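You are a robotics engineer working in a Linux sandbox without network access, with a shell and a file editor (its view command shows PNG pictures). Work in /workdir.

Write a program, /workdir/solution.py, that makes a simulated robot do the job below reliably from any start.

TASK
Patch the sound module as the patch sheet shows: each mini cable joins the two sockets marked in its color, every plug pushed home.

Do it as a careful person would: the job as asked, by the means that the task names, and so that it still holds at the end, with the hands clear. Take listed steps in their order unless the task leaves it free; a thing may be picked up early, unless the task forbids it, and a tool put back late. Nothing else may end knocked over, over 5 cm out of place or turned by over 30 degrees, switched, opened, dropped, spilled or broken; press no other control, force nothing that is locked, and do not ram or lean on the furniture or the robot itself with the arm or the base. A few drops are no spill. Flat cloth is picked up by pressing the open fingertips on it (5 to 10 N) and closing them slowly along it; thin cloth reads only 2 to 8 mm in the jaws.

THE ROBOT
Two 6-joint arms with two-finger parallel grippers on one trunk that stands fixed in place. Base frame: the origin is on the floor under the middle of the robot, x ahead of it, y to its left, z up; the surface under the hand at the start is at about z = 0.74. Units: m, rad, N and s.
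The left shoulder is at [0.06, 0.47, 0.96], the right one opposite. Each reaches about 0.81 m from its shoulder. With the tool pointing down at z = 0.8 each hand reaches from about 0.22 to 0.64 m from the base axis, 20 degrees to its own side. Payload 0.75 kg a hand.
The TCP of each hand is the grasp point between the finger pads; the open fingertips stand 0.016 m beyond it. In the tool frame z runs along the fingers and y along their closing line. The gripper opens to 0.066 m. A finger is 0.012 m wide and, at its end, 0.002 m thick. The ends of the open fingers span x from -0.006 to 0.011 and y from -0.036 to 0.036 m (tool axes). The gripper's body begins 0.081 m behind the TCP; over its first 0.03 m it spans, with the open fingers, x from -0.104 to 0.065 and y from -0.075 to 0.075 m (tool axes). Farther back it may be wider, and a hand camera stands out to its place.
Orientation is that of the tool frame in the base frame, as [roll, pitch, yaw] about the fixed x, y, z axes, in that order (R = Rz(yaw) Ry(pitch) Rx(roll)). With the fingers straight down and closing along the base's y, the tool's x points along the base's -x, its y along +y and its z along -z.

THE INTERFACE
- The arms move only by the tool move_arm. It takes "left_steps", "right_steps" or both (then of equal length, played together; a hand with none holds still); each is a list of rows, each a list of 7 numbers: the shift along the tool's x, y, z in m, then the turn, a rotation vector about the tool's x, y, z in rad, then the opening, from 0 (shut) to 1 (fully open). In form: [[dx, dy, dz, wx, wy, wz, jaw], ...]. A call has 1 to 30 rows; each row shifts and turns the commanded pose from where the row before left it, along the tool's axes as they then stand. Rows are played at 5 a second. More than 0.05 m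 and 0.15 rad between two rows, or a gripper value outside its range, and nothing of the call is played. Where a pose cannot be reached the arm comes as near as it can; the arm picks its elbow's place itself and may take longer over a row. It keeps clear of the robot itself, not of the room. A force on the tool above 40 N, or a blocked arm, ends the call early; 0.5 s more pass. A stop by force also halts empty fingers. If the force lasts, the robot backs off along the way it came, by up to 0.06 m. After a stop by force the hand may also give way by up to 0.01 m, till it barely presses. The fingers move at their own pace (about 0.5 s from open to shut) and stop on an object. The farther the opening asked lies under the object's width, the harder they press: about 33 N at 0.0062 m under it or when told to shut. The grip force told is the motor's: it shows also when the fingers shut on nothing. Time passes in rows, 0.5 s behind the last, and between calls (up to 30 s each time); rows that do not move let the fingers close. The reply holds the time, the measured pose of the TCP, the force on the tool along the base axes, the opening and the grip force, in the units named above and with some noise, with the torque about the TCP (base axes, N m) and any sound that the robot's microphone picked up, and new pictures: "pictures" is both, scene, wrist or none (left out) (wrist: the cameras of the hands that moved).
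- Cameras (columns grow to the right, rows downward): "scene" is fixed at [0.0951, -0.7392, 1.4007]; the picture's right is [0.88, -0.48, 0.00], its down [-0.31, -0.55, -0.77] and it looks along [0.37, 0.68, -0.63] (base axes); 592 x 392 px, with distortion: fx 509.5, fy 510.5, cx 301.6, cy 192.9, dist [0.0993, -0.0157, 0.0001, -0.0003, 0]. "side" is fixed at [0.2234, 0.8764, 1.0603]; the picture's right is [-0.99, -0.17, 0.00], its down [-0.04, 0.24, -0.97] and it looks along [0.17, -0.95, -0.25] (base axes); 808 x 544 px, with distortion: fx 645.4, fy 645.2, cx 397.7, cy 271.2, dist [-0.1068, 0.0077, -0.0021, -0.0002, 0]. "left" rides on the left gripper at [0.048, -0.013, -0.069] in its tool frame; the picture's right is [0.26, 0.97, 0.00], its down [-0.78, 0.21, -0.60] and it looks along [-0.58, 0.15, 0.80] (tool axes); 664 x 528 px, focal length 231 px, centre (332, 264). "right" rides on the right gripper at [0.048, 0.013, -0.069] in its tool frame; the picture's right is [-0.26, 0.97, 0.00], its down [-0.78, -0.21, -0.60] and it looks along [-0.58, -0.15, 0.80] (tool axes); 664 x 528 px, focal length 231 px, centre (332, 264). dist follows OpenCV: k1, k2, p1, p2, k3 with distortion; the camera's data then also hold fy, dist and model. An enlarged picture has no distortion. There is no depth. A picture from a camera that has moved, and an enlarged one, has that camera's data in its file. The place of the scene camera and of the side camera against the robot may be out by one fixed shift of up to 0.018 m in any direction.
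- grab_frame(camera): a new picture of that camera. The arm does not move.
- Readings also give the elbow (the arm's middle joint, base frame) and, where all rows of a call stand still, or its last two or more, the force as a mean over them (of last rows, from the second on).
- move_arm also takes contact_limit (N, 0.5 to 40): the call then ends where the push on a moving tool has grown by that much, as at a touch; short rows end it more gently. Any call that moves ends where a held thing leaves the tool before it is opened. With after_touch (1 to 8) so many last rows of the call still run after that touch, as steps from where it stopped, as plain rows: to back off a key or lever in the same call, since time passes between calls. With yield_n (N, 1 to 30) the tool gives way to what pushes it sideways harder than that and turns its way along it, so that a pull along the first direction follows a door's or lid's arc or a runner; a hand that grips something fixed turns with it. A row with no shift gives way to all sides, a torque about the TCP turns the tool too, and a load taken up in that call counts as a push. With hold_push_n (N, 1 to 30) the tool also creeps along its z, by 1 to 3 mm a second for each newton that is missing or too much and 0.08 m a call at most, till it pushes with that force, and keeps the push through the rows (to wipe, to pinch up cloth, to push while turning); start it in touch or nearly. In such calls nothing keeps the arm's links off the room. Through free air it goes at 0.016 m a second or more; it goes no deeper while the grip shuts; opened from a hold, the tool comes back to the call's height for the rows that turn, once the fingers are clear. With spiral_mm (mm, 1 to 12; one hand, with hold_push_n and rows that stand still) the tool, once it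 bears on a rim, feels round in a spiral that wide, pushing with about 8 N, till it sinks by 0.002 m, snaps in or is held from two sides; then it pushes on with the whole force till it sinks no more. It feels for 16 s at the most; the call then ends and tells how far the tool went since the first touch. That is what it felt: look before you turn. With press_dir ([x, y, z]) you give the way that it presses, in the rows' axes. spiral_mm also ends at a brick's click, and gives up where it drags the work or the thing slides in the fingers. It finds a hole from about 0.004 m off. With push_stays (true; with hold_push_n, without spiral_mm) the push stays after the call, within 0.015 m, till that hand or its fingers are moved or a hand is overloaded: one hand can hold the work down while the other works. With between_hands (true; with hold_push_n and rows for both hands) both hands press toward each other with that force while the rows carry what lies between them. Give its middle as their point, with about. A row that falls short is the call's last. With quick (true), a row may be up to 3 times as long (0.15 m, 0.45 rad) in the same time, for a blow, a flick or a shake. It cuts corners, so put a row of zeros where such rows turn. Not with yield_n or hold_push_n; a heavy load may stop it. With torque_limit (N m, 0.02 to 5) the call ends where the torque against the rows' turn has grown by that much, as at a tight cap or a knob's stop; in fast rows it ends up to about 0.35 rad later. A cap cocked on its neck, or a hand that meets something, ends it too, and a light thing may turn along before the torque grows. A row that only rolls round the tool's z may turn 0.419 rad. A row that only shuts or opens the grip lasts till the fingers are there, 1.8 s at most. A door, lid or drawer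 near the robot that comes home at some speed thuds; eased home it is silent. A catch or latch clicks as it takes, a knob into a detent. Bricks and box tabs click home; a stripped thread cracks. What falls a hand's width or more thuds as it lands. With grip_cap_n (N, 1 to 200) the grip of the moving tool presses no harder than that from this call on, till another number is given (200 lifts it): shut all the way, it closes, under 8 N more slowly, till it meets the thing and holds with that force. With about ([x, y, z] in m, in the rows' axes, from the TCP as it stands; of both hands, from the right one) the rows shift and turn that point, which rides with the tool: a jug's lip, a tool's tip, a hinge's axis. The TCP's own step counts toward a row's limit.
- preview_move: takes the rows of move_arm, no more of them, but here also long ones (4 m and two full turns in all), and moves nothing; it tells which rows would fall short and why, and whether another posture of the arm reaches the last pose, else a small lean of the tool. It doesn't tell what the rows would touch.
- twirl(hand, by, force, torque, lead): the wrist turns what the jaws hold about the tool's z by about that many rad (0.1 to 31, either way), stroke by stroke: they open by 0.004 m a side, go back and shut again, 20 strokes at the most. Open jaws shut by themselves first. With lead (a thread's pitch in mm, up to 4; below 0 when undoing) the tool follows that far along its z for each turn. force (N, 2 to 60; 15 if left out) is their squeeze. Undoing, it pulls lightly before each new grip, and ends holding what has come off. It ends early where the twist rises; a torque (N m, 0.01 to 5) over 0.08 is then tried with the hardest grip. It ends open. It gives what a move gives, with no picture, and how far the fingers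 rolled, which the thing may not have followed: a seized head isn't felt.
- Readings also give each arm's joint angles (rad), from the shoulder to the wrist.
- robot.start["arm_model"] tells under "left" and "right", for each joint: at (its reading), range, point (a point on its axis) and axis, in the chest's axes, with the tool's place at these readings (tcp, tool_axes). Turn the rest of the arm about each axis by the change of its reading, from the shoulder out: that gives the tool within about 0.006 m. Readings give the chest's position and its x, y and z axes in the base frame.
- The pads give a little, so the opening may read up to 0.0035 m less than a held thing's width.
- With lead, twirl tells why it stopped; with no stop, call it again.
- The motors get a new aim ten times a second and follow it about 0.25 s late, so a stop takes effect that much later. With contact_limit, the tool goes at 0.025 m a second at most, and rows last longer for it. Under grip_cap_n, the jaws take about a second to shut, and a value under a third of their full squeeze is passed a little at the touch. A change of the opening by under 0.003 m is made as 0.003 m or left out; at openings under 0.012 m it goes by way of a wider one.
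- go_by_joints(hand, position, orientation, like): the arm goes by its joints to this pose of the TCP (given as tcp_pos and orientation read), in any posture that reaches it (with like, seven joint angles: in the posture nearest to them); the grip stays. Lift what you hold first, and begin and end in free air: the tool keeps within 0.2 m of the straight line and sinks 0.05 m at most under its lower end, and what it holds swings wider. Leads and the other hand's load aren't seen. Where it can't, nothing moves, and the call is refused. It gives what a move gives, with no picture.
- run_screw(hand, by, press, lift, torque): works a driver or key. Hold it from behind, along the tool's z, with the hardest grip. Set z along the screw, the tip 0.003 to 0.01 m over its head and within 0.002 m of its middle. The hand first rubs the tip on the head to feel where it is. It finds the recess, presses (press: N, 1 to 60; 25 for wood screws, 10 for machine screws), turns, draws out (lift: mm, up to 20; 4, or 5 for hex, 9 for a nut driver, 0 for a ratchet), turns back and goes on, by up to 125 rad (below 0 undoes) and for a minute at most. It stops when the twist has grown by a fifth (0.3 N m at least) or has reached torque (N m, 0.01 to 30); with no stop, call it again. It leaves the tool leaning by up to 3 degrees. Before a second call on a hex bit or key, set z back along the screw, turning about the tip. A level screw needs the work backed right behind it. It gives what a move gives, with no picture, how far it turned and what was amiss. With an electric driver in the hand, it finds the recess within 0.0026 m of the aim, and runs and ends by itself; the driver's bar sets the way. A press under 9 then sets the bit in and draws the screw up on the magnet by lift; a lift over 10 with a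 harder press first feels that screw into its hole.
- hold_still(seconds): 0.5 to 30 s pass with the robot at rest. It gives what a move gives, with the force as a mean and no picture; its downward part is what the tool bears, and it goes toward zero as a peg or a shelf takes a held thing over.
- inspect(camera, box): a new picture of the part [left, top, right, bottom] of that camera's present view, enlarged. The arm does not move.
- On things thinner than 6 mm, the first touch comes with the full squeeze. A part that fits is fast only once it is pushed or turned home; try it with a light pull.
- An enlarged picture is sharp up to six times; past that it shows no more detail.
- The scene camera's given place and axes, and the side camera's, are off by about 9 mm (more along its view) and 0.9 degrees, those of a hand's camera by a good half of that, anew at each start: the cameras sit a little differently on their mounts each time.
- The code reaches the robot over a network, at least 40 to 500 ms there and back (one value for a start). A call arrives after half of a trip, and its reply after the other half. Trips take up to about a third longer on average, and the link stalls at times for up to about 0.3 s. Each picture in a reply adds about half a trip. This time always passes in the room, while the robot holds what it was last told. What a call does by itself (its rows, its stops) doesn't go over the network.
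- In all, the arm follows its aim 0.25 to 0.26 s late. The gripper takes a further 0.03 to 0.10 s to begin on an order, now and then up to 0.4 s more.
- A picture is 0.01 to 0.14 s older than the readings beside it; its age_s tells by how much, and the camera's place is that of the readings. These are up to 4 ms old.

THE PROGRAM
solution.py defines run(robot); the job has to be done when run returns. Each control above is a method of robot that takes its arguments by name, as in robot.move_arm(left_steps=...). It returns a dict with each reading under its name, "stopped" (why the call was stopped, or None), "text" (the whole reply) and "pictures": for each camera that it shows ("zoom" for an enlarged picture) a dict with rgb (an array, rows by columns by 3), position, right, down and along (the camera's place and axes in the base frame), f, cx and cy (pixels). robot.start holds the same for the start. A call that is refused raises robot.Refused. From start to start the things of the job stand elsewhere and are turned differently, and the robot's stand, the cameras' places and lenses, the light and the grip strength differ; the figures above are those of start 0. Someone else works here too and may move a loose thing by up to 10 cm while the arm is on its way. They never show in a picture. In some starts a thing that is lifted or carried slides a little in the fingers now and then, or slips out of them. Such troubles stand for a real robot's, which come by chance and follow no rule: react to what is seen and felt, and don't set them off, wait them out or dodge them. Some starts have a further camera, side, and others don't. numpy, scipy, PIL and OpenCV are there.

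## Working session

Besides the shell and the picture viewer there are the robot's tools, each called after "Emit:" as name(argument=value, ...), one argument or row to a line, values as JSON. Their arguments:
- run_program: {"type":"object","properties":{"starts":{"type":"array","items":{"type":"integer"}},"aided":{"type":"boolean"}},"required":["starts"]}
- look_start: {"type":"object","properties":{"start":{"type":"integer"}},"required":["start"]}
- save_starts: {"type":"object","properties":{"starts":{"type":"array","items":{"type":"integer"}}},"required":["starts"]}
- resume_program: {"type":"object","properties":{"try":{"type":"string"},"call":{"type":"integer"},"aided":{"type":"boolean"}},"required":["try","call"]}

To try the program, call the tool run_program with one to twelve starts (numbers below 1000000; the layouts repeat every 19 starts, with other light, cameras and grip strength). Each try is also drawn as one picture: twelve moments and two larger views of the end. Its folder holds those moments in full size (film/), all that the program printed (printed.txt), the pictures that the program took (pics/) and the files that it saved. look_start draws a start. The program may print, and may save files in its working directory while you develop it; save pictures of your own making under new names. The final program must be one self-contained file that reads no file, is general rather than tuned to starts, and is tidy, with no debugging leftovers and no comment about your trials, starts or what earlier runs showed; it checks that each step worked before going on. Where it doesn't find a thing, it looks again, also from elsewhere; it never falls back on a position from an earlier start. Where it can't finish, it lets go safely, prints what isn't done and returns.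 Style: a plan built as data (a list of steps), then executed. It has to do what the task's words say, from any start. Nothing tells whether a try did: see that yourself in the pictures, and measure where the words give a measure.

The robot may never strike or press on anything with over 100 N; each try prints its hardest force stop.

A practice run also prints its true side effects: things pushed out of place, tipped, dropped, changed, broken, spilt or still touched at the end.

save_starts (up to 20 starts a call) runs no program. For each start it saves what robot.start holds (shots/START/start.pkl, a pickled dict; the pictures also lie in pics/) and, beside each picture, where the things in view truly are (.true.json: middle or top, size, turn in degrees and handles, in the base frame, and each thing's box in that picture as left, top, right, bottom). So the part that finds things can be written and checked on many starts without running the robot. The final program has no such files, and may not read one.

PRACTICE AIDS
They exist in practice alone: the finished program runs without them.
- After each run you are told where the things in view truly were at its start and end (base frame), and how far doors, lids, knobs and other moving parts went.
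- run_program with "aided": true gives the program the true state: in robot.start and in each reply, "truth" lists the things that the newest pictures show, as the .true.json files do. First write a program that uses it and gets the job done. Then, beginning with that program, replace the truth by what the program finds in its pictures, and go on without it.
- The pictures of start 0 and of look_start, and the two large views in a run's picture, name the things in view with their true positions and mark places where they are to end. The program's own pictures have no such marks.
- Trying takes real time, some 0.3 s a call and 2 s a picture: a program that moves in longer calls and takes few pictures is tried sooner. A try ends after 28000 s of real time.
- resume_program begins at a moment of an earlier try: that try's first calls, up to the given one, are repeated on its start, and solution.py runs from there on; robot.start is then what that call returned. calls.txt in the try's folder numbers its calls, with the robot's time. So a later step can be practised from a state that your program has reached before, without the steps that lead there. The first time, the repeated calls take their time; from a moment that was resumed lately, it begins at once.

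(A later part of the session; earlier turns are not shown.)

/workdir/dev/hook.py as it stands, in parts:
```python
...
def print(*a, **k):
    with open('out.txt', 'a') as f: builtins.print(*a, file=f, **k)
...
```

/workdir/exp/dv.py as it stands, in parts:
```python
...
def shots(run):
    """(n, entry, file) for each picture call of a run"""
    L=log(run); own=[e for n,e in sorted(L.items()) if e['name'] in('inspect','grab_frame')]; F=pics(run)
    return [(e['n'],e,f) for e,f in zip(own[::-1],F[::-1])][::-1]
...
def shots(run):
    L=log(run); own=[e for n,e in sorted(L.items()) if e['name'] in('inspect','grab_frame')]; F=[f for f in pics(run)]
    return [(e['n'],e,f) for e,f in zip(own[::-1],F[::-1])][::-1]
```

```bash
cd /workdir && for s in 0 1 2 3; do echo == $s; grep -E "^\[|grasp|shut|:" runs/023_start$s/out.txt | cut -c1-130 | awk '/^\[/{n=0} {n++; if (n<=4 || $1=="shut" || $1 ~ /:$/) print}' | head -60; done
```

```text
== 0
[8 t=8 cpu=3] pick green
   grasp 0.02 [-3.2 -0.1 49.5] [ 0.  -0.4 -1.3] [-0.99  0.15  0.07] [ 6.6 -3.9 -1.3]
   grasp 0 [ 0.4  0.9 29.4] [-0.2  0.2  0.9] [-0.99  0.15  0.03] [-0.1 -0.4  1.9]
   grasp 0 [-0.8 -1.3 -0.6] [ 0.  -0.4 -0.7] [-0.99  0.14  0.08] [-7.7  3.9  5.9]
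   shut 0.0097 [-4.8  0.9  4.2]
[23 t=27 cpu=4] take_hanging
   grasp 0.03 [ 13.6 -27.   74.3] [-4.2 -5.7  4.3] [-0.01  0.14 -0.99] [-0.5 -2.9  0.9]
   grasp 0 [-5.1  0.1 33.8] [ 2.1 -0.8 -2.2] [ 0.04  0.12 -0.99] [0.2 4.4 0.2]
   grasp 0 [-4.3 -0.6 -0.2] [ 0.6 -6.9 -0.6] [ 0.12  0.2  -0.97] [-1.6 -4.3 -0.2]
   shut 0.0081 [1.6 4.1 0.4]
[34 t=40 cpu=4] take_hanging
   grasp 0.03 [35.9 13.7 60.2] [  7.4  21.3 -12.2] [-0.4   0.13 -0.91] [ 0.4 -3.8  0. ]
   grasp 0 [-21.   24.7  46.9] [-2.9  4.2  1.4] [-0.4   0.21 -0.89] [-1.1  5.1 -2.2]
   grasp 0 [-9.7  5.5  2.8] [ 0.4  2.5 -1.2] [-0.45  0.22 -0.87] [-2.2  5.2 -1.5]
green: the green plug does not keep still
[57 t=70 cpu=5] recover green
[59 t=71 cpu=6] take_hanging
   grasp 0.03 [ 20.   38.6 106. ] [-1.2 18.5  1.8] [-0.15  0.25 -0.96] [ 0.7 -4.   0.1]
   grasp 0 [-3.2 -0.9 26. ] [ 2.4  6.6 -2.9] [-0.28  0.3  -0.91] [-1.4  5.4 -2.3]
   grasp 0 [-6.9  2.1  3.6] [-0.7  3.6  0.7] [-0.31  0.36 -0.88] [-1.9  5.3 -2.1]
green: the green plug does not keep still
[81 t=96 cpu=7] recover green
[83 t=97 cpu=7] take_hanging
   grasp 0.03 [ 29.5  48.  107.5] [ 0.4 25.  -0.7] [-0.25  0.3  -0.92] [ 0.7 -5.2  1.1]
   grasp 0 [-0.5 -3.8 26.1] [ 1.2  1.5 -1.5] [-0.28  0.3  -0.91] [-2.8  5.2 -2.8]
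   grasp 0 [-4.9  2.   3.8] [-0.   6.2 -0.6] [-0.36  0.36 -0.86] [-1.6  5.2 -1.6]
green: the green plug does not keep still
[105 t=123 cpu=8] recover green
[107 t=124 cpu=8] take_hanging
   grasp 0.03 [ 24.6  41.6 102.7] [ 0.2 24.7 -0.3] [-0.25  0.3  -0.92] [ 1.1 -4.8  0.1]
   grasp 0 [-1.6 -4.1 25.2] [ 1.1  2.6 -1.3] [-0.3   0.31 -0.9 ] [-1.9  5.3 -2.4]
   grasp 0 [-7.6  1.4  2.9] [-0.1  3.8  0.1] [-0.35  0.36 -0.87] [-2.   6.4 -1.4]
green: the green plug does not keep still
[127 t=148 cpu=9] recover green
[129 t=149 cpu=10] take_hanging
   grasp 0.03 [ 25.   46.1 101.7] [-1.1 19.6  1.8] [-0.15  0.26 -0.95] [ 0.4 -4.9  1.2]
   grasp 0 [-1.9  0.5 23.9] [ 3.   6.7 -3.7] [-0.29  0.3  -0.91] [-2.5  5.6 -1.4]
   grasp 0 [-7.3  1.8  1.4] [-0.5  4.1 -0.1] [-0.33  0.36 -0.87] [-1.3  5.8 -2. ]
green: the green plug does not keep still
[149 t=172 cpu=11] recover green
[151 t=172 cpu=11] finish
[151 t=172 cpu=11] lay_down
Not done: the green cable is not patched.
Not done: the yellow cable is not patched.
Not done: the red cable is not patched.
== 1
[8 t=9 cpu=3] pick green
   grasp 0.02 [11.  -9.3 55.9] [0.  0.1 1.5] [-1.    0.05 -0.08] [1.  0.7 1.5]
   grasp 0 [-2.7 -3.6 17.3] [-0.1 -0.5 -0.4] [-0.99  0.05 -0.14] [-1.3  1.3  2.2]
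   STOPPED 15 stopped in row 2 (left hand): the force on the tool passed its limit at 40 N (the readings are from after the stop);
green: a move ended early (stopped in row 2 (left hand): the force on the tool passed its limit at 40 N (the readings are from aft
[15 t=17 cpu=3] recover green
[17 t=20 cpu=3] pick green
   grasp 0.02 [11.8 -6.6 66.2] [0.  0.2 1.4] [-0.99  0.04 -0.1 ] [ 0.6 -1.5  1.2]
   grasp 0 [ 2.4 -1.7 24.3] [-0.3  0.2 -0.5] [-0.98  0.04 -0.21] [-3.5  2.7  1.9]
   grasp 0 [2.1 0.8 5.4] [-0.6  0.6  1. ] [-0.97  0.06 -0.25] [-7.2 10.9 14.5]
green: the green plug does not keep still
[30 t=30 cpu=4] recover green
   STOPPED 31 stopped in row 1 (left hand): the force on the tool passed its limit at 40 N (the readings are from after the stop);
[32 t=32 cpu=4] pick green
   grasp 0.02 [ 8.7 -7.4 63.7] [0.  0.1 1. ] [-0.99  0.05 -0.11] [ 0.1 -1.   1.4]
   grasp 0 [-1.6 -5.3 20.3] [-0.1 -0.2  0. ] [-0.99  0.04 -0.15] [-3.1  2.7  1.9]
   grasp 0 [ 1.  -0.3  6.2] [-0.2  0.6  1.1] [-0.98  0.06 -0.17] [-9.4 12.9 18.5]
green: a move ended early (stopped in row 1 (left hand): the force on the tool passed its limit at 52 N (the readings are from aft
[43 t=40 cpu=5] recover green
[45 t=42 cpu=5] pick green
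   grasp 0.02 [12.2 -3.  66.7] [0.  0.4 1.1] [-0.99  0.05 -0.11] [ 0.7 -0.1  2.3]
   grasp 0 [-0.2 -5.  20.9] [ 0.1 -0.1 -0.5] [-0.98  0.04 -0.18] [ 0.4 -1.1  1.6]
   grasp 0 [2.5 0.9 5.8] [-0.4  0.3  1.5] [-0.97  0.06 -0.23] [-12.5  16.1  17.8]
green: the green plug does not keep still
[58 t=52 cpu=6] recover green
[60 t=54 cpu=6] pick green
   grasp 0.02 [13.3 -4.1 67.8] [0.  0.6 0.5] [-0.99  0.05 -0.09] [-0.4 -0.9  2.3]
   grasp 0 [-3.2 -5.8 18.7] [ 0.5 -0.2  0.1] [-0.99  0.05 -0.12] [-1.2  1.5  2.2]
   grasp 0 [-2.8 -0.4  6.1] [-0.2 -0.2  0.8] [-0.99  0.06 -0.13] [-10.   16.   20.1]
green: a move ended early (stopped in row 1 (left hand): the force on the tool passed its limit at 45 N (the readings are from aft
[69 t=61 cpu=7] recover green
[71 t=64 cpu=7] finish
[71 t=64 cpu=7] lay_down
Not done: the green cable is not patched.
Not done: the yellow cable is not patched.
Not done: the red cable is not patched.
== 2
[8 t=10 cpu=3] pick green
   grasp 0.02 [-3.8 -2.  61. ] [ 0.  -0.2 -0.9] [-0.98  0.19 -0.03] [ 0.5 -0.6  2.1]
   grasp 0 [ -1.1 -39.1  14.4] [ 0.  -0.2 -5.2] [-0.96  0.1  -0.27] [-3.4  3.2  1.8]
   grasp 0 [ 0.1 -7.5 10. ] [-0.3  0.8  5.2] [-0.95  0.2  -0.22] [-13.4  18.3  28.3]
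green: a move ended early (stopped in row 2 (left hand): the force on the tool passed its limit at 49 N (the readings are from aft
[19 t=24 cpu=4] recover green
[21 t=27 cpu=4] pick green
   grasp 0.02 [ 2.3 -3.3 35.1] [-0.   0.3 -0.8] [-0.97  0.22  0.05] [ 1.5 -2.1  2.5]
   grasp 0 [ -2.3 -33.4  21.8] [-0.4  0.2 -3. ] [-0.97  0.17 -0.15] [ 1.9 -0.7  1.4]
   STOPPED 28 stopped in row 3 (left hand): the force on the tool passed its limit at 40 N (the readings are from after the stop);
green: a move ended early (stopped in row 3 (left hand): the force on the tool passed its limit at 40 N (the readings are from aft
[28 t=35 cpu=4] recover green
[30 t=38 cpu=4] pick green
   grasp 0.02 [ 0.5  0.8 65.2] [0.  0.  0.5] [-0.98  0.21 -0.03] [ 0.8 -1.   2.4]
   grasp 0 [-2.3  1.2 17.2] [-0.3  0.   0.1] [-0.98  0.21 -0.04] [ 1.5 -1.2  1.3]
   grasp 0 [0.2 0.7 2.7] [-0.2  0.1  0.1] [-0.98  0.2   0.09] [-15.    6.8  28. ]
   shut 0.0103 [-2.5  7.8 24.7]
[46 t=62 cpu=5] take_hanging
   grasp 0.03 [ 15.4  -0.6 141. ] [-1.4 -2.5  1.4] [ 0.02  0.06 -1.  ] [ 0.4 -3.3 -0.3]
   grasp 0 [ 24.5 -18.3  -5.2] [ 1.9  8.5 -1.6] [-0.03 -0.08 -1.  ] [-1.3 -3.5  0.3]
   grasp 0 [-1.6 -0.3 -0.4] [-0.5  1.7  0.5] [-0.06 -0.1  -0.99] [ 0.8  0.4 -3.7]
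   shut 0.0095 [-0.2  1.5  1.3]
[59 t=80 cpu=6] take_hanging
   grasp 0.03 [ 5.9 49.  87.5] [ 2.7  8.1 -3.5] [-0.13  0.05 -0.99] [ 1.  -4.4  0.7]
   grasp 0 [ 4.3  2.  29. ] [ 0.3  1.7 -1. ] [-0.16  0.06 -0.99] [-1.4  4.7 -0.9]
   grasp 0 [-6.1  4.8  8.3] [ 1.8 -1.9 -2.1] [-0.18  0.   -0.98] [-2.4  4.6 -1.9]
   shut 0.0095 [ 2.  -3.8  0.1]
[77 t=106 cpu=7] plug_in ('right', (1, 2), 48)
green: the green plug did not find its socket
[91 t=127 cpu=8] recover green
[96 t=132 cpu=9] take_hanging
   STOPPED 98 stopped in row 4 (right hand): the arm was blocked; the commanded pose is now the measured one
green: a move ended early (stopped in row 4 (right hand): the arm was blocked; the commanded pose is now the measured one)
[98 t=136 cpu=9] recover green
[103 t=140 cpu=9] take_hanging
   STOPPED 105 stopped in row 4 (right hand): the arm was blocked; the commanded pose is now the measured one
green: a move ended early (stopped in row 4 (right hand): the arm was blocked; the commanded pose is now the measured one)
[105 t=144 cpu=9] recover green
[110 t=148 cpu=9] finish
[110 t=148 cpu=9] lay_down
   HEARD 113 heard: thud
Not done: the green cable is not patched.
Not done: the yellow cable is not patched.
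== 3
[8 t=8 cpu=3] pick green
   grasp 0.02 [ 2.6 31.4 46.5] [0.  0.5 1.3] [-0.88  0.47  0.  ] [ 0.2 -0.9  2.3]
   grasp 0 [ 2.6 -3.  17.6] [-0.5  0.   0.1] [-0.88  0.47  0.05] [-4.9  0.7  0.8]
   grasp 0 [-0.5 -2.1  2.9] [-0.1  0.3  0. ] [-0.88  0.47  0.05] [-0.3  4.3 12.2]
   shut 0.0129 [-4.6 13.5 21.4]
[24 t=30 cpu=4] take_hanging
   grasp 0.03 [ -8.7 -27.3 127.2] [-6.9  2.   8. ] [-0.16  0.09 -0.98] [-0.4 -3.6 -0.9]
   grasp 0 [-0.7 -0.6 22.2] [-0.6  2.9  1.3] [-0.21  0.06 -0.98] [-1.9 -4.7 -0.7]
   grasp 0 [-6.  -1.3 -0.4] [-0.   1.1  1.2] [-0.24  0.03 -0.97] [-2.8 -5.1 -1. ]
   shut 0.0096 [-1.3 -3.6  0. ]
[46 t=49 cpu=5] take_hanging
   HEARD 49 heard: thud
   HEARD 50 heard: thud, thud
   grasp 0.03 [-46.   17.4   9.5] [-0.9 -6.5  0.8] [ 0.08 -0.04 -1.  ] [ 0.2 -4.7  0. ]
   shut 0.0088 [-1.1  4.6  0.5]
[64 t=69 cpu=6] plug_in ('right', (1, 2), 48)
   HEARD 89 heard: snap
[92 t=97 cpu=8] plug_in ('left', (1, 1), 48)
green: the green plug did not find its socket
[116 t=119 cpu=10] recover green
[119 t=121 cpu=10] plug_in ('left', (1, 1), 48)
   HEARD 134 heard: snap
[137 t=137 cpu=11] pick yellow
   grasp 0.02 [-2.6 -4.9 61. ] [-0.   0.3 -0.2] [-0.97  0.22  0.05] [ 1.1 -0.1  2.1]
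   grasp 0 [-5.4  1.8 19.5] [-0.3 -0.5 -0. ] [-0.97  0.22  0.07] [-1.9  0.9  1.1]
   grasp 0 [-2.7  0.4 -0.4] [ 0.1 -0.3  0.3] [-0.97  0.23  0.04] [-3.9  1.3  2. ]
   shut 0.0098 [-2.6 -0.1  2.9]
[148 t=152 cpu=12] take_hanging
   grasp 0.03 [ 51.7 -11.4  66.2] [-1.6 14.4  2.3] [-0.18 -0.17 -0.97] [-0.3 -2.6 -0.3]
   grasp 0 [-15.5   2.9  43.5] [-0.9 -5.7  0.4] [-0.13 -0.09 -0.99] [-0.4 -4.3 -1. ]
   grasp 0 [ -0.7 -26.7   6. ] [ 1.6  7.  -1.9] [-0.16 -0.2  -0.96] [-1.   1.   1.6]
   shut 0.0095 [0.4 2.  0. ]
[169 t=171 cpu=13] take_hanging
   grasp 0.03 [-17.3  33.8 116.2] [-8.9 -0.7  9.7] [ 0.21  0.11 -0.97] [ 1.2 -5.   0.5]
   grasp 0 [ 4.7 -2.  29. ] [-0.8 -1.1 -0.3] [ 0.23  0.1  -0.97] [-1.8  4.8 -1. ]
   grasp 0 [ 4.5 -1.4 -0.1] [1.3 4.8 0.1] [ 0.17  0.15 -0.97] [-1.1  2.7  0. ]
   shut 0.0093 [ 0.5 -3.1 -0.1]
[187 t=191 cpu=14] plug_in ('right', (1, 3), 48)
yellow: the yellow plug did not find its socket
[211 t=214 cpu=16] recover yellow
[216 t=217 cpu=16] take_hanging
   grasp 0.03 [-21.9 -25.3 144.9] [-21.5 -10.8  19.7] [-0.27  0.44 -0.86] [1.6 4.1 0.7]
yellow: the right hand cannot go straight there
[222 t=230 cpu=16] recover yellow
[224 t=230 cpu=17] take_hanging
   grasp 0.03 [-20.9 -28.1 145.1] [-22.2  -5.1  22.5] [-0.36  0.4  -0.84] [-1.3 -4.5 -1.3]
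   grasp 0 [ 4.4 10.4 14.4] [  3.4 -13.5 -13. ] [-0.06  0.48 -0.88] [-2.9 -4.   0.3]
yellow: the right hand cannot go straight there
[229 t=237 cpu=17] recover yellow
[231 t=238 cpu=17] take_hanging
   grasp 0.03 [-20.8 -26.9 139.1] [-22.4  -9.8  20.9] [-0.3   0.44 -0.85] [ 0.7  4.3 -0.4]
yellow: the right hand cannot go straight there
[234 t=243 cpu=17] recover yellow
[236 t=244 cpu=17] finish
[236 t=244 cpu=17] lay_down
Not done: the yellow cable is not patched.
Not done: the red cable is not patched.
Not done: the purple cable is not patched.
```

```bash
cd /workdir && cat exp/dv.py exp/t10.py; ls runs/023_start0/pics | head -80 | tr '\n' ' '; ls runs/023_start0/film; ls runs
```

```text
import sys; sys.path.insert(0,'/workdir/exp')
from core import *; import json,glob,pickle,time
np.set_printoptions(precision=4, suppress=True, linewidth=170)
def data(f):
    d=json.load(open(f[:-4]+'.json')); d['rgb']=cv2.imread(f)[:,:,::-1].copy(); return d
def load(f): return Picture(data(f))
def pics(run): return [f for f in sorted(glob.glob(f'/workdir/runs/{run}/pics/*.png')) if '/000_' not in f]
def dots(im,U,col=(0,255,0),r=1):
    for u in np.reshape(U,(-1,2)):
        if abs(u).max()<3000: cv2.circle(im,tuple(np.round(u*8).astype(int)),int(8*r),col,-1,cv2.LINE_AA,3)
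def mont(ims,n,w,name='a'):
    ims=[cv2.resize(a,(w,int(w*a.shape[0]/a.shape[1])),interpolation=cv2.INTER_AREA if w<a.shape[1] else cv2.INTER_CUBIC) for a in ims]
    h=max(a.shape[0] for a in ims); ims=[np.pad(a,((0,h-a.shape[0]),(0,0),(0,0))) for a in ims]
    while len(ims)%n: ims.append(ims[0]*0)
    cv2.imwrite(f'/workdir/v/{name}.png',np.vstack([np.hstack(ims[i:i+n]) for i in range(0,len(ims),n)]))
def text(im,t,y=18,s=0.7): cv2.putText(im,str(t),(4,y),0,s,(0,0,0),4); cv2.putText(im,str(t),(4,y),0,s,(0,255,255),1)
def log(run):
    out=[]; f=open(f'/workdir/runs/{run}/log.pkl','rb')
    while True:
        try: out.append(pickle.load(f))
        except EOFError: return {e['n']:e for e in out}
def drawplug(im,p,plug,col=(0,255,0),r=1.5):
    dots(im,p.pixel(plug_outline(plug)[0]),col,r); dots(im,p.pixel(plug[:3,3]),(255,255,0),2)
class O: pass
def shots(run):
    """(n, entry, file) for each picture call of a run"""
    L=log(run); own=[e for n,e in sorted(L.items()) if e['name'] in('inspect','grab_frame')]; F=pics(run)
    return [(e['n'],e,f) for e,f in zip(own[::-1],F[::-1])][::-1]
def seen(e,f):
    a=O(); vars(a).update([a for a in e['arms'] if a['name']==e['kw']['camera']][0]); p=load(f); p.pose=a.pose@a.mount
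    if a.grip: g=O(); vars(g).update(a.grip); a.grip=g
    for sign in [-a.side] if a.grip else [-1,1]: p.hide(carry(inverse(a.mount),finger_corners(a.opening,sign)))
    return a,p
def ang(g): return np.degrees(np.arctan2(g[:2,2],g[2,2])).round(1)
def shots(run):
    L=log(run); own=[e for n,e in sorted(L.items()) if e['name'] in('inspect','grab_frame')]; F=[f for f in pics(run)]
    return [(e['n'],e,f) for e,f in zip(own[::-1],F[::-1])][::-1]
from dv import *
ims=[]
for arg in sys.argv[2:]:
    run,ns=arg.split(':'); S=shots(run)
    for n,e,f in S:
        if str(n) in ns.split(','):
            a,p=seen(e,f); im=cv2.imread(f); text(im,f'{run[-6:]} {n} {a.name}'); ims.append(im)
k=int(sys.argv[1]); mont(ims,k,1860//k)
000_left.json 000_left.png 000_right.json 000_right.png 000_scene.json 000_scene.png 000_side.json 000_side.png 002_left.json 002_left.png 003_right.json 003_right.png 005_zoom.json 005_zoom.png 008_zoom.json 008_zoom.png 009_zoom.json 009_zoom.png 011_zoom.json 011_zoom.png 013_zoom.json 013_zoom.png 016_zoom.json 016_zoom.png 018_zoom.json 018_zoom.png 020_zoom.json 020_zoom.png 022_zoom.json 022_zoom.png 031_zoom.json 031_zoom.png 033_zoom.json 033_zoom.png 035_zoom.json 035_zoom.png 037_zoom.json 037_zoom.png 040_zoom.json 040_zoom.png 048_zoom.json 048_zoom.png 050_zoom.json 050_zoom.png 052_zoom.json 052_zoom.png 055_zoom.json 055_zoom.png 057_zoom.json 057_zoom.png 059_zoom.json 059_zoom.png 061_zoom.json 061_zoom.png 064_zoom.json 064_zoom.png 066_zoom.json 066_zoom.png 070_zoom.json 070_zoom.png 074_zoom.json 074_zoom.png 076_zoom.json 076_zoom.png 078_zoom.json 078_zoom.png 081_zoom.json 081_zoom.png 083_zoom.json 083_zoom.png 085_zoom.json 085_zoom.png 087_zoom.json 087_zoom.png 090_zoom.json 090_zoom.png 092_zoom.json 092_zoom.png 095_zoom.json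 095_zoom.png 00_0s.png
01_15s.png
02_34s.png
03_48s.png
04_64s.png
05_76s.png
06_92s.png
07_104s.png
08_127s.png
09_145s.png
10_172s.png
11_187s.png
002_start10
003_start0
004_start0
005_start0
006_start0
007_start0
008_start1
008_start2
009_start0
010_start0
011_start0
011_start1
011_start2
011_start3
011_start4
011_start5
011_start6
011_start7
011_start8
011_start9
012_start0
013_start0
014_start0
015_start0
016_start0
017_start0
018_start0
019_start0
020_start0
020_start1
020_start2
021_start0
021_start1
021_start2
022_start0
022_start1
022_start9
023_start0
023_start1
023_start2
023_start3
```

```bash
cd /workdir/exp && python3 -c "
from dv import *
for r in ['023_start0','023_start3','023_start2']:
    print(r,[(n,e['kw']['camera'][0]) for n,e,f in shots(r)])
"; python3 t10.py 4 023_start0:26,39,41,43,62,64,66,68 023_start3:153,155,221,227
```

```text
023_start0 [(2, 'l'), (3, 'r'), (5, 'r'), (7, 'l'), (8, 'r'), (10, 'l'), (12, 'l'), (14, 'l'), (16, 'l'), (18, 'l'), (20, 'l'), (26, 'r'), (28, 'r'), (30, 'r'), (32, 'r'), (34, 'r'), (40, 'l'), (42, 'l'), (44, 'l'), (46, 'l'), (48, 'l'), (50, 'l'), (52, 'l'), (54, 'l'), (56, 'l'), (59, 'r'), (62, 'l'), (64, 'l'), (66, 'l'), (68, 'l'), (70, 'l'), (72, 'l'), (74, 'l'), (76, 'l'), (78, 'l'), (80, 'l'), (83, 'r'), (86, 'l'), (88, 'l'), (90, 'l'), (92, 'l'), (94, 'l'), (96, 'l'), (98, 'l'), (100, 'l'), (102, 'l'), (104, 'l'), (107, 'r'), (110, 'l'), (112, 'l'), (114, 'l'), (116, 'l'), (118, 'l'), (120, 'l'), (122, 'l'), (124, 'l'), (126, 'l'), (129, 'r'), (132, 'l'), (134, 'l'), (136, 'l'), (138, 'l'), (140, 'l'), (142, 'l'), (144, 'l'), (146, 'l'), (148, 'l'), (151, 'r')]
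023_start3 [(2, 'l'), (3, 'r'), (5, 'l'), (7, 'l'), (8, 'r'), (10, 'l'), (12, 'l'), (14, 'l'), (16, 'l'), (18, 'l'), (20, 'l'), (27, 'r'), (29, 'r'), (31, 'r'), (33, 'r'), (35, 'r'), (37, 'r'), (39, 'r'), (41, 'r'), (43, 'r'), (46, 'r'), (52, 'l'), (54, 'l'), (56, 'l'), (58, 'l'), (60, 'l'), (62, 'l'), (64, 'l'), (66, 'r'), (68, 'r'), (70, 'r'), (72, 'r'), (74, 'r'), (76, 'r'), (78, 'r'), (80, 'r'), (82, 'r'), (84, 'r'), (86, 'r'), (88, 'r'), (90, 'r'), (94, 'l'), (96, 'l'), (98, 'l'), (100, 'l'), (102, 'l'), (104, 'l'), (106, 'l'), (108, 'l'), (110, 'l'), (112, 'l'), (114, 'l'), (116, 'l'), (119, 'l'), (121, 'l'), (123, 'l'), (125, 'l'), (127, 'l'), (129, 'l'), (131, 'l'), (133, 'l'), (135, 'l'), (139, 'l'), (141, 'l'), (143, 'l'), (145, 'l'), (151, 'r'), (153, 'r'), (155, 'r'), (157, 'r'), (159, 'r'), (161, 'r'), (163, 'r'), (165, 'r'), (167, 'r'), (169, 'r'), (175, 'l'), (177, 'l'), (179, 'l'), (181, 'l'), (183, 'l'), (185, 'l'), (187, 'l'), (189, 'r'), (191, 'r'), (193, 'r'), (195, 'r'), (197, 'r'), (199, 'r'), (201, 'r'), (203, 'r'), (205, 'r'), (207, 'r'), (209, 'r'), (211, 'r'), (213, 'l'), (216, 'r'), (222, 'r'), (224, 'l'), (227, 'r'), (229, 'r'), (231, 'l'), (234, 'r'), (236, 'l')]
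023_start2 [(2, 'l'), (3, 'r'), (5, 'l'), (7, 'l'), (8, 'r'), (10, 'l'), (12, 'l'), (14, 'l'), (16, 'l'), (18, 'l'), (23, 'l'), (25, 'l'), (27, 'l'), (32, 'l'), (34, 'l'), (36, 'l'), (38, 'l'), (40, 'l'), (42, 'l'), (49, 'r'), (51, 'r'), (53, 'r'), (55, 'r'), (57, 'r'), (59, 'r'), (65, 'l'), (67, 'l'), (69, 'l'), (71, 'l'), (73, 'l'), (75, 'l'), (77, 'l'), (79, 'r'), (81, 'r'), (83, 'r'), (85, 'r'), (87, 'r'), (89, 'r'), (91, 'r'), (93, 'l'), (96, 'r'), (100, 'l'), (103, 'r'), (107, 'l'), (110, 'r')]
```

```bash
cd /workdir/exp && python3 t10.py 4 023_start0:26,40,42,44,62,64,66,68 023_start3:151,153,222,229
```

```text
(no output)
```

View /workdir/v/a.png

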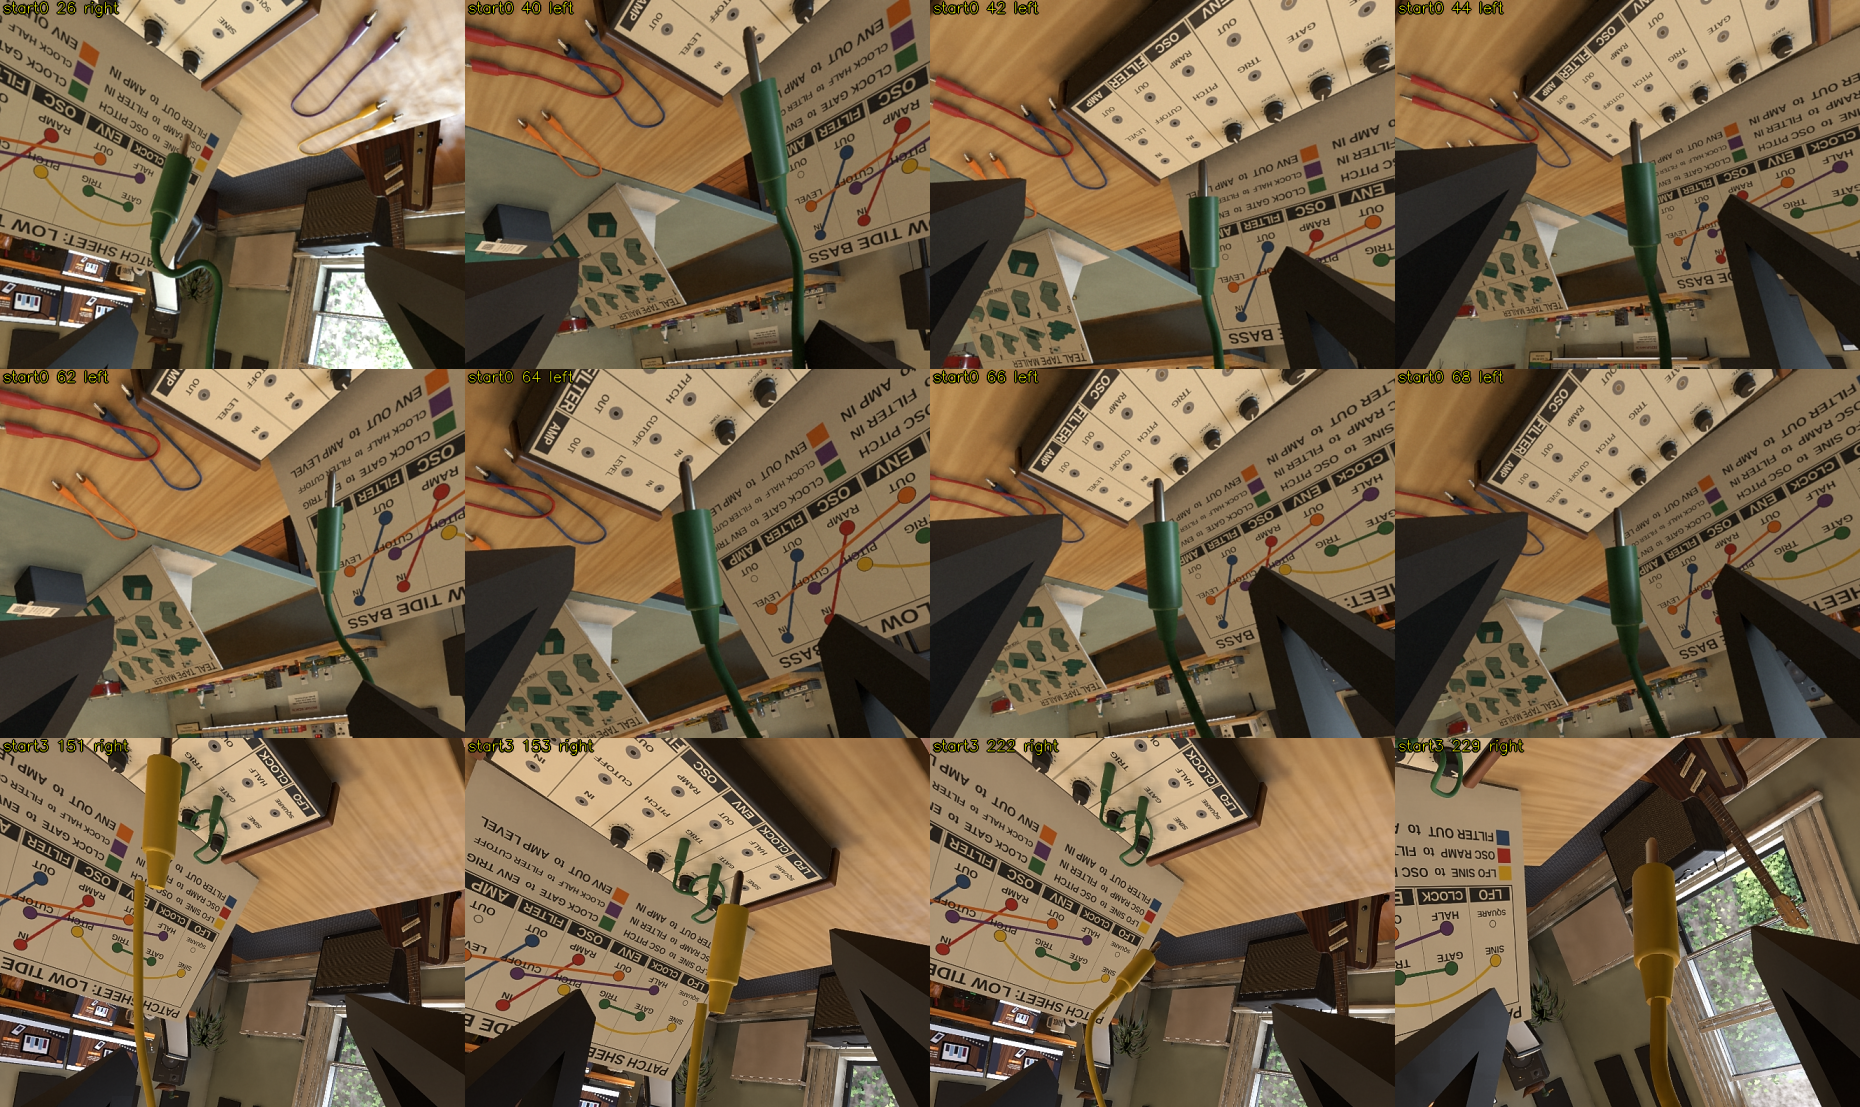

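```bash
cd /workdir && sed -n '/^\[77 /,/^\[96 /p' runs/023_start2/out.txt | cut -c1-120; sed -n '/^\[64 /,/^\[137 /p;/^\[187 /,/^\[216 /p' runs/023_start3/out.txt | cut -c1-120
```

```text
[77 t=106 cpu=7] plug_in ('right', (1, 2), 48)
   panel [ 8.1 -4.7 -7.3] 264 0.85
   grip 0.97 [  1.4   0.3 -33.2] [50.7  8.5]
   pin [-0.7 -3.5 28. ] [-2.8 -1.9] 120 0.84 [-3.2 -5.9  1.4]
   grip 0.92 [  1.4   0.3 -33.2] [50.2  8.1]
   pin [-1.7  2.5  8.4] [0.4 0.1] 133 0.82 [0.5 0.8 2.2]
   grip 1.0 [  1.4   0.4 -33.1] [51.   8.4]
   pin [-0.3  0.   1.9] [-0.6 -0.2] 126 0.78 [0.6 1.3 1.4]
   grip 0.97 [  1.3  -0.1 -33.5] [48.6  7.1]
   pin [ 2.3  1.1 -5.1] [1.6 0.8] 126 0.76 [-4.6 -6.7  4.8]
   grip 0.92 [  1.5   0.5 -33.5] [43.1  6.9]
   pin [ 2.   1.1 -7.7] [5.5 4.1] 126 0.75 [ 8.1 11.1 -1. ]
   grip 0.88 [  1.6   1.5 -33.4] [39.1  5.8]
   pin [ 3.   1.6 -7.4] [8.6 6. ] 125 0.75 [10.7 15.1 -7. ]
green: the green plug did not find its socket
[91 t=127 cpu=8] recover green
   grip 0.87 [ -0.6  -2.  -33.6] [53.4 -6.6]
   grip 0.89 [  1.7   2.3 -33.1] [35.8  6.7]
[96 t=132 cpu=9] take_hanging
[64 t=69 cpu=6] plug_in ('right', (1, 2), 48)
   panel [-13.4  12.4  -2.1] 277 0.85
   grip 0.95 [  1.3  -0.3 -36.8] [47.9  9.2]
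   pin [ 2.4 -8.  18.5] [ 1.6 -1.5] 150 0.81 [-5.  -6.4  0.9]
   grip 0.95 [  1.2  -0.5 -37.3] [44.5  7.2]
   pin [ 5.6  1.  10.1] [3.4 1.6] 146 0.8 [-5.1 -7.6  2.1]
   grip 0.98 [  1.3  -0.4 -36.9] [46.6  8.3]
   pin [1.4 2.  4.7] [-2.  -0.4] 140 0.76 [-4.8 -8.6  1.3]
   grip 0.98 [  1.1  -0.2 -36.9] [46.5  6.8]
   pin [ 1.6  0.9 -3.1] [ 0.5 -0.5] 143 0.78 [ 6.5  9.4 -1.9]
   grip 1.0 [  1.2  -0.4 -37.2] [45.   6.2]
   pin [ 1.7  0.1 -1.6] [1.4 0.6] 149 0.8 [ 4.3  8.3 -2.9]
   grip 1.0 [  1.2   0.2 -37.1] [43.4  5.5]
   pin [-0.2 -1.2  3.2] [1.1 0.7] 146 0.78 [-0.6 -1.2 -4.2]
   grip 0.95 [  1.2  -0.8 -37.3] [45.1  6.2]
   pin [0.2 0.3 9.7] [-1.5 -0.1] 147 0.79 [-4.7 -6.8  0.7]
   grip 0.98 [  1.2   0.4 -37.2] [42.   4.8]
   pin [1.  3.2 7. ] [2.9 2. ] 145 0.78 [1.  1.5 1.6]
   grip 0.98 [  1.2  -0.6 -37.2] [45.4  6.3]
   pin [ 2.3 -0.7 -0.9] [0.2 0.7] 140 0.76 [-1.4 -0.3  3.7]
   grip 0.97 [  1.2   0.7 -36.9] [41.6  4.2]
   pin [ 1.7  1.  -4. ] [3.6 1.8] 146 0.78 [3.4 4.1 2. ]
   grip 0.97 [  1.2   0.8 -37. ] [39.4  2.5]
   pin [ 1.5  0.9 -4.9] [5.9 2.2] 150 0.8 [ 4.3  5.3 -0.4]
   HEARD 89 heard: snap
   push 30 None True [-3.9 -7.2  4.1]
   grip 0.83 [  1.7   3.8 -36. ] [28.9 -0.1]
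   pin [  6.5   3.6 -14.3] [15.   7.4] 135 0.71 [-3.9 -7.2  4.1]
[92 t=97 cpu=8] plug_in ('left', (1, 1), 48)
   panel [-10.1  -6.5   3.2] 222 0.81
   grip 0.85 [ -1.3   0.9 -35.2] [58.1 -9.3]
   pin [ 0.6 -2.4 29. ] [-0.8  0. ] 98 0.77 [-4.2  3.6  2.3]
   grip 1.0 [ -1.   -0.4 -35.5] [ 61.1 -10.5]
   pin [0.9 0.  8.6] [-2.8  0.2] 109 0.76 [ 0.6 -0.6  1.3]
   grip 0.88 [ -1.2   0.5 -35.9] [55.5 -7.7]
   pin [ 1.2  1.3 -1.1] [5.5 0.1] 123 0.76 [ 0.4 -0.3  1.9]
   grip 0.85 [ -1.4   2.1 -35. ] [ 63.8 -12.3]
   pin [-6.5  0.1 -1.3] [-8.4  0.1] 121 0.74 [ 3.1 -0.9  0.6]
   grip 0.94 [ -1.   -0.4 -35.5] [59.8 -9.9]
   pin [5.2 0.9 5.6] [3.9 0.1] 114 0.74 [ 0.8 -0.5  2.3]
   grip 0.76 [ -1.2   0.6 -36. ] [59.3 -9.1]
   pin [-1.2 -0.3 -1. ] [0.2 0.4] 120 0.72 [ 0.4  0.2 -0.9]
   grip 0.97 [ -1.1  -0.2 -35.6] [59.1 -9.3]
   pin [1.  1.1 1.7] [0.1 0.3] 118 0.75 [ 2.2 -3.5 -0.4]
   grip 0.79 [ -1.1  -0.  -35.6] [57.1 -8.2]
   pin [-0.3 -1.4  2.4] [ 1.9 -0.1] 127 0.77 [ 3.6 -3.6  0.3]
   grip 0.71 [ -1.1  -0.1 -35.5] [59.3 -9.3]
   pin [-0.4 -0.9  2.6] [ 0.1 -0.6] 117 0.73 [-2.6  3.9  2.2]
   grip 0.91 [ -1.1   0.3 -35.4] [59.  -9.2]
   pin [-2.4 -0.2 -1.4] [ 0.  -0.9] 122 0.73 [ 3.9 -1.6 -0.6]
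   grip 0.85 [ -1.2   0.9 -36. ] [58.2 -7.3]
   pin [-2.6  0.2 -2.3] [ 0.5 -0.1] 126 0.75 [ 5.1 -4.6  0.1]
green: the green plug did not find its socket
[116 t=119 cpu=10] recover green
   grip 0.85 [ -1.3   1.2 -35.3] [56.1 -6.3]
[119 t=121 cpu=10] plug_in ('left', (1, 1), 48)
   panel [-8.6 -5.4  3.5] 219 0.84
   grip 0.85 [ -1.1   0.6 -35.4] [56.  -6.2]
   pin [ 1.3 -0.6 37.6] [ 0.2 -0.6] 93 0.78 [-2.9  2.9  1.6]
   grip 1.0 [ -1.2   0.8 -35.4] [54.3 -5.8]
   pin [ 1.  -1.7  9.9] [1.7 0. ] 110 0.79 [-2.5  3.   1.6]
   grip 0.88 [ -1.2   0.7 -35.5] [57.5 -7. ]
   pin [ 0.4 -1.9  3.2] [-2.8 -0.6] 108 0.73 [-3.1  4.3  3.1]
   grip 0.85 [ -1.2   0.9 -35.3] [58.7 -7.8]
   pin [ 0.4 -0.7  0.2] [-1.1 -0.2] 114 0.75 [ 0.7 -0.8  2.4]
   grip 0.82 [ -1.    0.2 -35.4] [60.3 -6.3]
   pin [ 1.9 -0.1  0. ] [-1.7  1.3] 106 0.71 [-5.1  6.7 10.1]
   grip 0.85 [ -1.    0.2 -35.5] [58.8 -5.1]
   pin [-0.3  0.  -6.8] [-0.6  2.2] 116 0.73 [ 4.5 -5.7  1.3]
   HEARD 134 heard: snap
   push 30 None True [-1.1  2.2  4.1]
   grip 0.91 [ -1.3   0.9 -33.8] [59.1 -7.4]
   pin [  0.3   0.1 -14.4] [-1.  1.] 110 0.71 [-1.1  2.2  4.1]
[137 t=137 cpu=11] pick yellow
[187 t=191 cpu=14] plug_in ('right', (1, 3), 48)
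   panel [-11.6  14.2  -0.3] 308 0.86
   grip 0.92 [  1.5   0.9 -35.9] [43.1  7.8]
   pin [ 5.4  4.6 28.8] [8.2 2. ] 147 0.75 [-3.5 -5.2  1.6]
   grip 0.95 [  1.4   0.4 -35.6] [48.8 10.6]
   pin [-1.2  0.4 11.3] [-5.3 -1.6] 162 0.75 [-5.4 -7.   1. ]
   grip 0.97 [  1.4   0.  -35.8] [48.5 10.4]
   pin [1.2 4.1 5.4] [0.3 0.5] 158 0.71 [ 3.  5. -1.]
   grip 1.0 [  1.4   0.5 -35.6] [48.4 10.2]
   pin [-2.  -0.1 -0.1] [-0.1 -0.3] 162 0.71 [ 4.3  6.9 -0.3]
   grip 1.0 [  1.5   1.5 -35.1] [50.1 10.5]
   pin [-2.5 -2.6  0.4] [-1.7 -1.2] 165 0.73 [-2.  -1.1 -2.5]
   grip 0.94 [  1.4   0.5 -35.6] [47.3  9.6]
   pin [2.9 1.2 2.3] [2.9 0.9] 164 0.73 [ 3.   5.5 -2.6]
   grip 1.0 [  1.5   1.4 -35.1] [50.2 10.7]
   pin [-2.7 -3.9  0.8] [-2.7 -1.6] 166 0.73 [-0.4 -0.6 -1.3]
   grip 1.0 [  1.5   1.  -35.2] [50.8 11. ]
   pin [-0.7 -1.   1. ] [-0.5 -0.3] 170 0.76 [ 2.5  5.1 -1.6]
   grip 1.0 [  1.4   0.7 -35.6] [47.9  9. ]
   pin [2.4 2.7 0.2] [2.8 0.6] 162 0.72 [-3.8 -4.8  3.1]
   grip 0.95 [  1.6   1.9 -35.3] [38.5  5.8]
   pin [2.3 1.4 0.3] [11.3  4.3] 170 0.74 [1.9 3.8 1.9]
   grip 1.0 [  1.7   3.1 -34.7] [33.7  4.7]
   pin [-0.   0.  -1.9] [15.3  6.2] 173 0.74 [4.9 6.9 0.4]
yellow: the yellow plug did not find its socket
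[211 t=214 cpu=16] recover yellow
   grip 0.88 [ -0.8   0.2 -35.8] [48.4 -5.2]
   grip 0.87 [  1.8   2.8 -34.9] [30.   4.8]
[216 t=217 cpu=16] take_hanging
```

```bash
cd /workdir && cat exp/fr.py exp/t9.py exp/t11.py; cat exp/mock.py
```

```text
from dv import *
import re
def vec(t,k):
    m=re.search(k+r': (\[[^\]]*\])',t); return np.array(json.loads(m.group(1))) if m else None
def jac(a, q):
    T = a.links(q)[0]; U = a.links(q + 1e-6 * np.eye(6))[0]
    return np.c_[U[:, :3, 3] - T[:3, 3], rotation_vector(U @ inverse(T))].T / 1e-6
def moves(run,h):
    """per move of hand h: n, cmd path joints, q before, q after, tau, stopped"""
    st=pickle.load(open(f'/workdir/runs/{run}/start.pkl','rb')); a=Arm(h,st); C=a.pose.copy(); out=[]
    for n,e in sorted(log(run).items()):
        if e['name']!='move_arm' or h+'_steps' not in e['kw']: continue
        t=e['text']; q0=a.joints; path=[a.solve(C)[0]]
        for r in e['kw'][h+'_steps']: C=C@frame(rotation(r[3:6]),r[:3]); path.append(a.solve(C)[0])
        a.pose=frame(Rotation.from_euler('xyz',vec(t,h+'_orientation')).as_matrix(),vec(t,h+'_tcp_pos')); a.joints=a.solve(a.pose)[0]
        w=np.r_[vec(t,h+'_wrist_force'),vec(t,h+'_moment')]; stop='stopped in' in t
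        out.append(dict(n=n,path=np.array(path),q0=q0,q=a.joints,raw=vec(t,h+'_joint angles'),tau=jac(a,a.joints).T@w,w=w,stop=stop,arm=a))
        if stop: C=a.pose.copy()
    return out
if __name__=='__main__':
    np.set_printoptions(precision=1, suppress=True, linewidth=200)
    I=lambda v:' '.join(f'{x:4.0f}' for x in np.clip(v*1e3,-999,999))
    for m in moves(sys.argv[1],sys.argv[2]):
        if int(sys.argv[3])<=m['n']<=int(sys.argv[4]):
            print(f"{m['n']:3d} {len(m['path'])-1:2d} dcmd",I(m['path'][-1]-m['path'][0]),'| dq',I(m['q']-m['q0']),'| cmd-q',I(m['path'][-1]-m['q']),'| -tau/K',I(-m['tau']/JOINT_STIFFNESS),'STOP' if m['stop'] else '')
from dv import *
run=sys.argv[1]; ns=[int(a) for a in sys.argv[2:]]; ims=[]
S=shots(run); L=log(run)
for n,e,f in S:
    if n in ns:
        a,p=seen(e,f); im=cv2.imread(f)
        nxt=[x for x in L[n+1]['arms'] if x['name']==a.name][0]['grip']
        if nxt: drawplug(im,p,inverse(a.mount)@nxt['plug'],(0,0,255),1); text(im,f"{n} {ang(nxt['plug'])}")
        else: text(im,n)
        ims.append(im)
mont(ims,3,620)
from dv import *
import core
ims=[]
for arg in sys.argv[2:]:
    run,ns=arg.split(':'); S=shots(run)
    for n,e,f in S:
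        if str(n) in ns.split(','):
            a,p=seen(e,f); im=cv2.imread(f); lk=p.likeness('green')
            mid=p.pose[:3,3]+p.pose[:3,:3]@p.ray(p.size/2)*0.1
            x=a.pose[:3,0]; plug=plug_frame(mid,x,PLUG_MIDDLE); plane=facing(inverse(p.pose)@plug)
            c=spot_plugs(p,lk,plane,.025,36*DEG,(.88,1,1.14)); c.sort(key=lambda g:length(g[:3,3]-(inverse(p.pose)@plug)[:3,3]))
            g,sh=fit_plug(p,lk,c[0],plane,(.025,.2)); found,hits,shown=fit_plug.last
            u=p.pixel(on_axis(g,.025)); k=4; M=np.array([[k,0,310-k*u[0]],[0,k,620-k*u[1]]],float)
            big=cv2.warpAffine(np.clip(im*1.8,0,255).astype(np.uint8),M,(620,1240),flags=cv2.INTER_CUBIC); T=lambda U:U*k+M[:,2]
            dots(big,T(p.pixel(plug_outline(g)[0])),(0,0,255),2); dots(big,T(found[hits]),(0,255,255),2); dots(big,T(found[~hits]),(255,0,255),2); dots(big,T(p.pixel(g[:3,3])),(255,255,0),3)
            t=a.mount@g; text(big,f'{run[-6:]} {n} {sh:.2f} z={on_axis(t,.027)[2]*1e3:.1f} {ang(t)}'); ims.append(big)
k=int(sys.argv[1]); mont(ims,k,1860//k)
import sys; sys.path.insert(0,'/workdir/exp')
import core, pickle, time, traceback, numpy as np
from core import *
np.set_printoptions(precision=3, suppress=True, linewidth=190)
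LAY=pickle.load(open('/workdir/exp/lay.pkl','rb'))
WIRING={'green':[(1,1),(1,2)],'yellow':[(1,0),(1,3)],'red':[(0,3),(2,4)],'purple':[(0,1),(1,4)],'blue':[(0,4),(2,5)],'orange':[(0,2),(1,5)]}
V='-v' in sys.argv
core.print=(lambda *a,**k: print(*a)) if V else (lambda *a,**k: print('    !',*a) if not str(a[0]).startswith(' ') else None)
class Fake:
    class Refused(Exception): pass
    def __init__(s,n):
        s.start=pickle.load(open(f'/workdir/shots/{n}/start.pkl','rb')); s.arms=[Arm(h,s.start) for h in HANDS]
        s.cmd={a.name:a.pose.copy() for a in s.arms}; s.t=0; s.job=None; s.worst={}; s.step=''; s.times={}; s.info=None
    def tick(s,dt): s.t+=dt; s.times[s.step.split()[0]]=s.times.get(s.step.split()[0],0)+dt
    def reply(s,text=''):
        r=dict(text=text,stopped=None,time=s.t)
        for a in s.arms:
            T=a.links(a.joints)[0]
            r.update({a.name+'_tcp_pos':T[:3,3],a.name+'_orientation':Rotation.from_matrix(T[:3,:3]).as_euler('xyz'),a.name+'_opening':a.opening,a.name+'_wrist_force':[0,0,0]})
        return r
    def note(s,k,v):
        if v<s.worst.get(k,(9,))[0]: s.worst[k]=(round(float(v),3),s.step,s.info)
    def move_arm(s,**kw):
        n=max(len(kw.get(a.name+'_steps',[])) for a in s.arms); assert 1<=n<=30,n
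        pressing=sys._getframe(2).f_code.co_name=='press'
        for i in range(n):
            for a in s.arms:
                if a.name+'_steps' in kw:
                    row=np.array(kw[a.name+'_steps'][i]); assert length(row[:3])<=.05 and length(row[3:6])<=.15 and 0<=row[6]<=1,(row,s.step)
                    s.cmd[a.name]=s.cmd[a.name]@frame(rotation(row[3:6]),row[:3]); q,m=a.solve(s.cmd[a.name])
                    a.joints=np.clip(a.joints,q-JOINT_PLAY,q+JOINT_PLAY); a.opening=row[6]*.066 or .0095
                    s.info=(a.name,[sys._getframe(k).f_code.co_name for k in (2,3,4)],i,n,q.round(2).tolist()); s.note('margin',m)
                    if not pressing and s.job.world.panel is not None:
                        g=s.job.world.gaps(a,a.joints)
                        if 'pick' not in s.step: s.note('table',g[0])
                        s.note('deck',g[1:4].min()); s.note('module',g[4:6].min())
                        if len(g)>7: s.note('plugs',g[6:-1].min() if a.opening<.02 else 1)
                        if len(g)>6: s.note('sheet',g[-1])
            s.note('arms',gap_between(s.arms,[a.joints for a in s.arms]))
            if 'plug_in' in s.step: s.note('-tether',-s.job.rig.tether([a.links(a.joints)[0][None,:3,3] for a in s.arms])[0])
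        s.tick(n/5+0.8)
        return s.reply('snap' if pressing and n==7 else '')
    def hold_still(s,seconds): s.tick(seconds+.3); return s.reply()
class Pic:
    def __init__(s,pose): s.pose=pose
    def likeness(s,c): return np.zeros((8,8),np.float32)
    def pixel(s,p): return p[...,:2]*0
def trial(n,seed=0):
    rng=np.random.default_rng(n+100*seed); L=LAY[n]; robot=Fake(n); job=robot.job=Job(robot)
    def look(arm,target=None,size=0):
        robot.tick(.4)
        if target is not None:
            px=arm.lens.pixel(carry(inverse(arm.pose@arm.mount),target)); robot.note('view',min(px.min(),(arm.lens.size-px).min())/1000)
        return Pic(arm.pose@arm.mount)
    job.rig.look=look
    PANEL.find=lambda p,g,s: inverse(p.pose)@L['panel']; PANEL.last=(0,0,0); core.find_mount=lambda p,m,o: m
    def read_sheet():
        guess=frame(about(Y,-SHEET_SLOPE),job.world.panel[:3,3]+(0.22,0,0.135)); job.world.sheet=guess@shift(0.04*Z)
        arm=sorted(job.arms,key=lambda arm:-arm.side*guess[1,3])[0]; other=job.rig.other(arm)
        job.rig.route({arm:job.survey.view(arm,guess[:3,3],0.36,60*DEG),other:other.home}); job.world.sheet=L['sheet']; job.world.wiring=WIRING
    job.survey.read_sheet=read_sheet
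    lying={c:[plug_frame(np.array(p),about(Z,np.radians(y-90))[:,0],0.025) for p,y in v.items()] for c,v in L['plugs'].items()}
    for c in WIRING: lying.setdefault(c,[plug_frame(np.array([.38,-.4,.745]),-X,.025)])
    hang={}
    def plugs_in(picture,colour,plane,spread,*a):
        holders=[a for a in job.arms if a.grip]
        if 'unplug' in robot.step: return [plug_frame(job.world.socket(k),-Z,PIN) for k,c in job.world.seated.items() if c==colour]
        if holders:
            if spread>.04: hang[0]=plug_frame(np.array([.31,0,HANGING_Z])+rng.normal(size=3)*(.025,.025,.01),unit(-Z+rng.normal(size=3)*.12),PLUG_MIDDLE)
            return [hang[0]]
        return [p for p in lying[colour] if length(on_axis(p,PLUG_MIDDLE)[:2]-plane[:2,3])<spread+.01]
    core.plugs_in=plugs_in
    def fit_grip(arm,picture):
        g=arm.grip
        if not hasattr(g,'seen'): g.seen=1; g.plug=plug_frame(on_axis(g.plug,.033),unit(g.plug[:3,2]+(.03,0,-.03)+rng.normal(size=3)*(.03,.1,.03)),.033+rng.normal()*.0015)
        return True
    core.fit_grip=fit_grip
    t0=time.process_time()
    def named(step):
        def f(*a):
            robot.step=f"{step.action.__name__} {step.subject} "+' '.join(f'{e.arm.name[0]}{e.socket}{round(float(e.hold.angle)/DEG)}' for e in a[:1] if isinstance(e,End))
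            if V: print(robot.step)
            step.action(*a)
        return step._replace(action=f)
    while plan:=job.plan(): job.perform([named(s) for s in plan])
    robot.step='finish'; job.finish()
    print(n,'seated',len(job.world.seated),'t',round(robot.t),'cpu',round(time.process_time()-t0),dict(job.troubles))
    lim=dict(margin=-.03,table=.005,deck=.01,module=.001,plugs=.003,sheet=.01,arms=.02,view=.03); lim["-tether"]=-.31
    print('    ',{k:v for k,v in robot.worst.items() if v[0]<lim[k]})
    return robot
Arm.give=lambda s,f: np.zeros(6)
if __name__=='__main__':
    for n in [int(a) for a in sys.argv[1:] if a.isdigit()] or range(19):
        try: r=trial(n)
        except Exception: print(n,traceback.format_exc(limit=-3))
    print({k:round(v) for k,v in r.times.items()})
```

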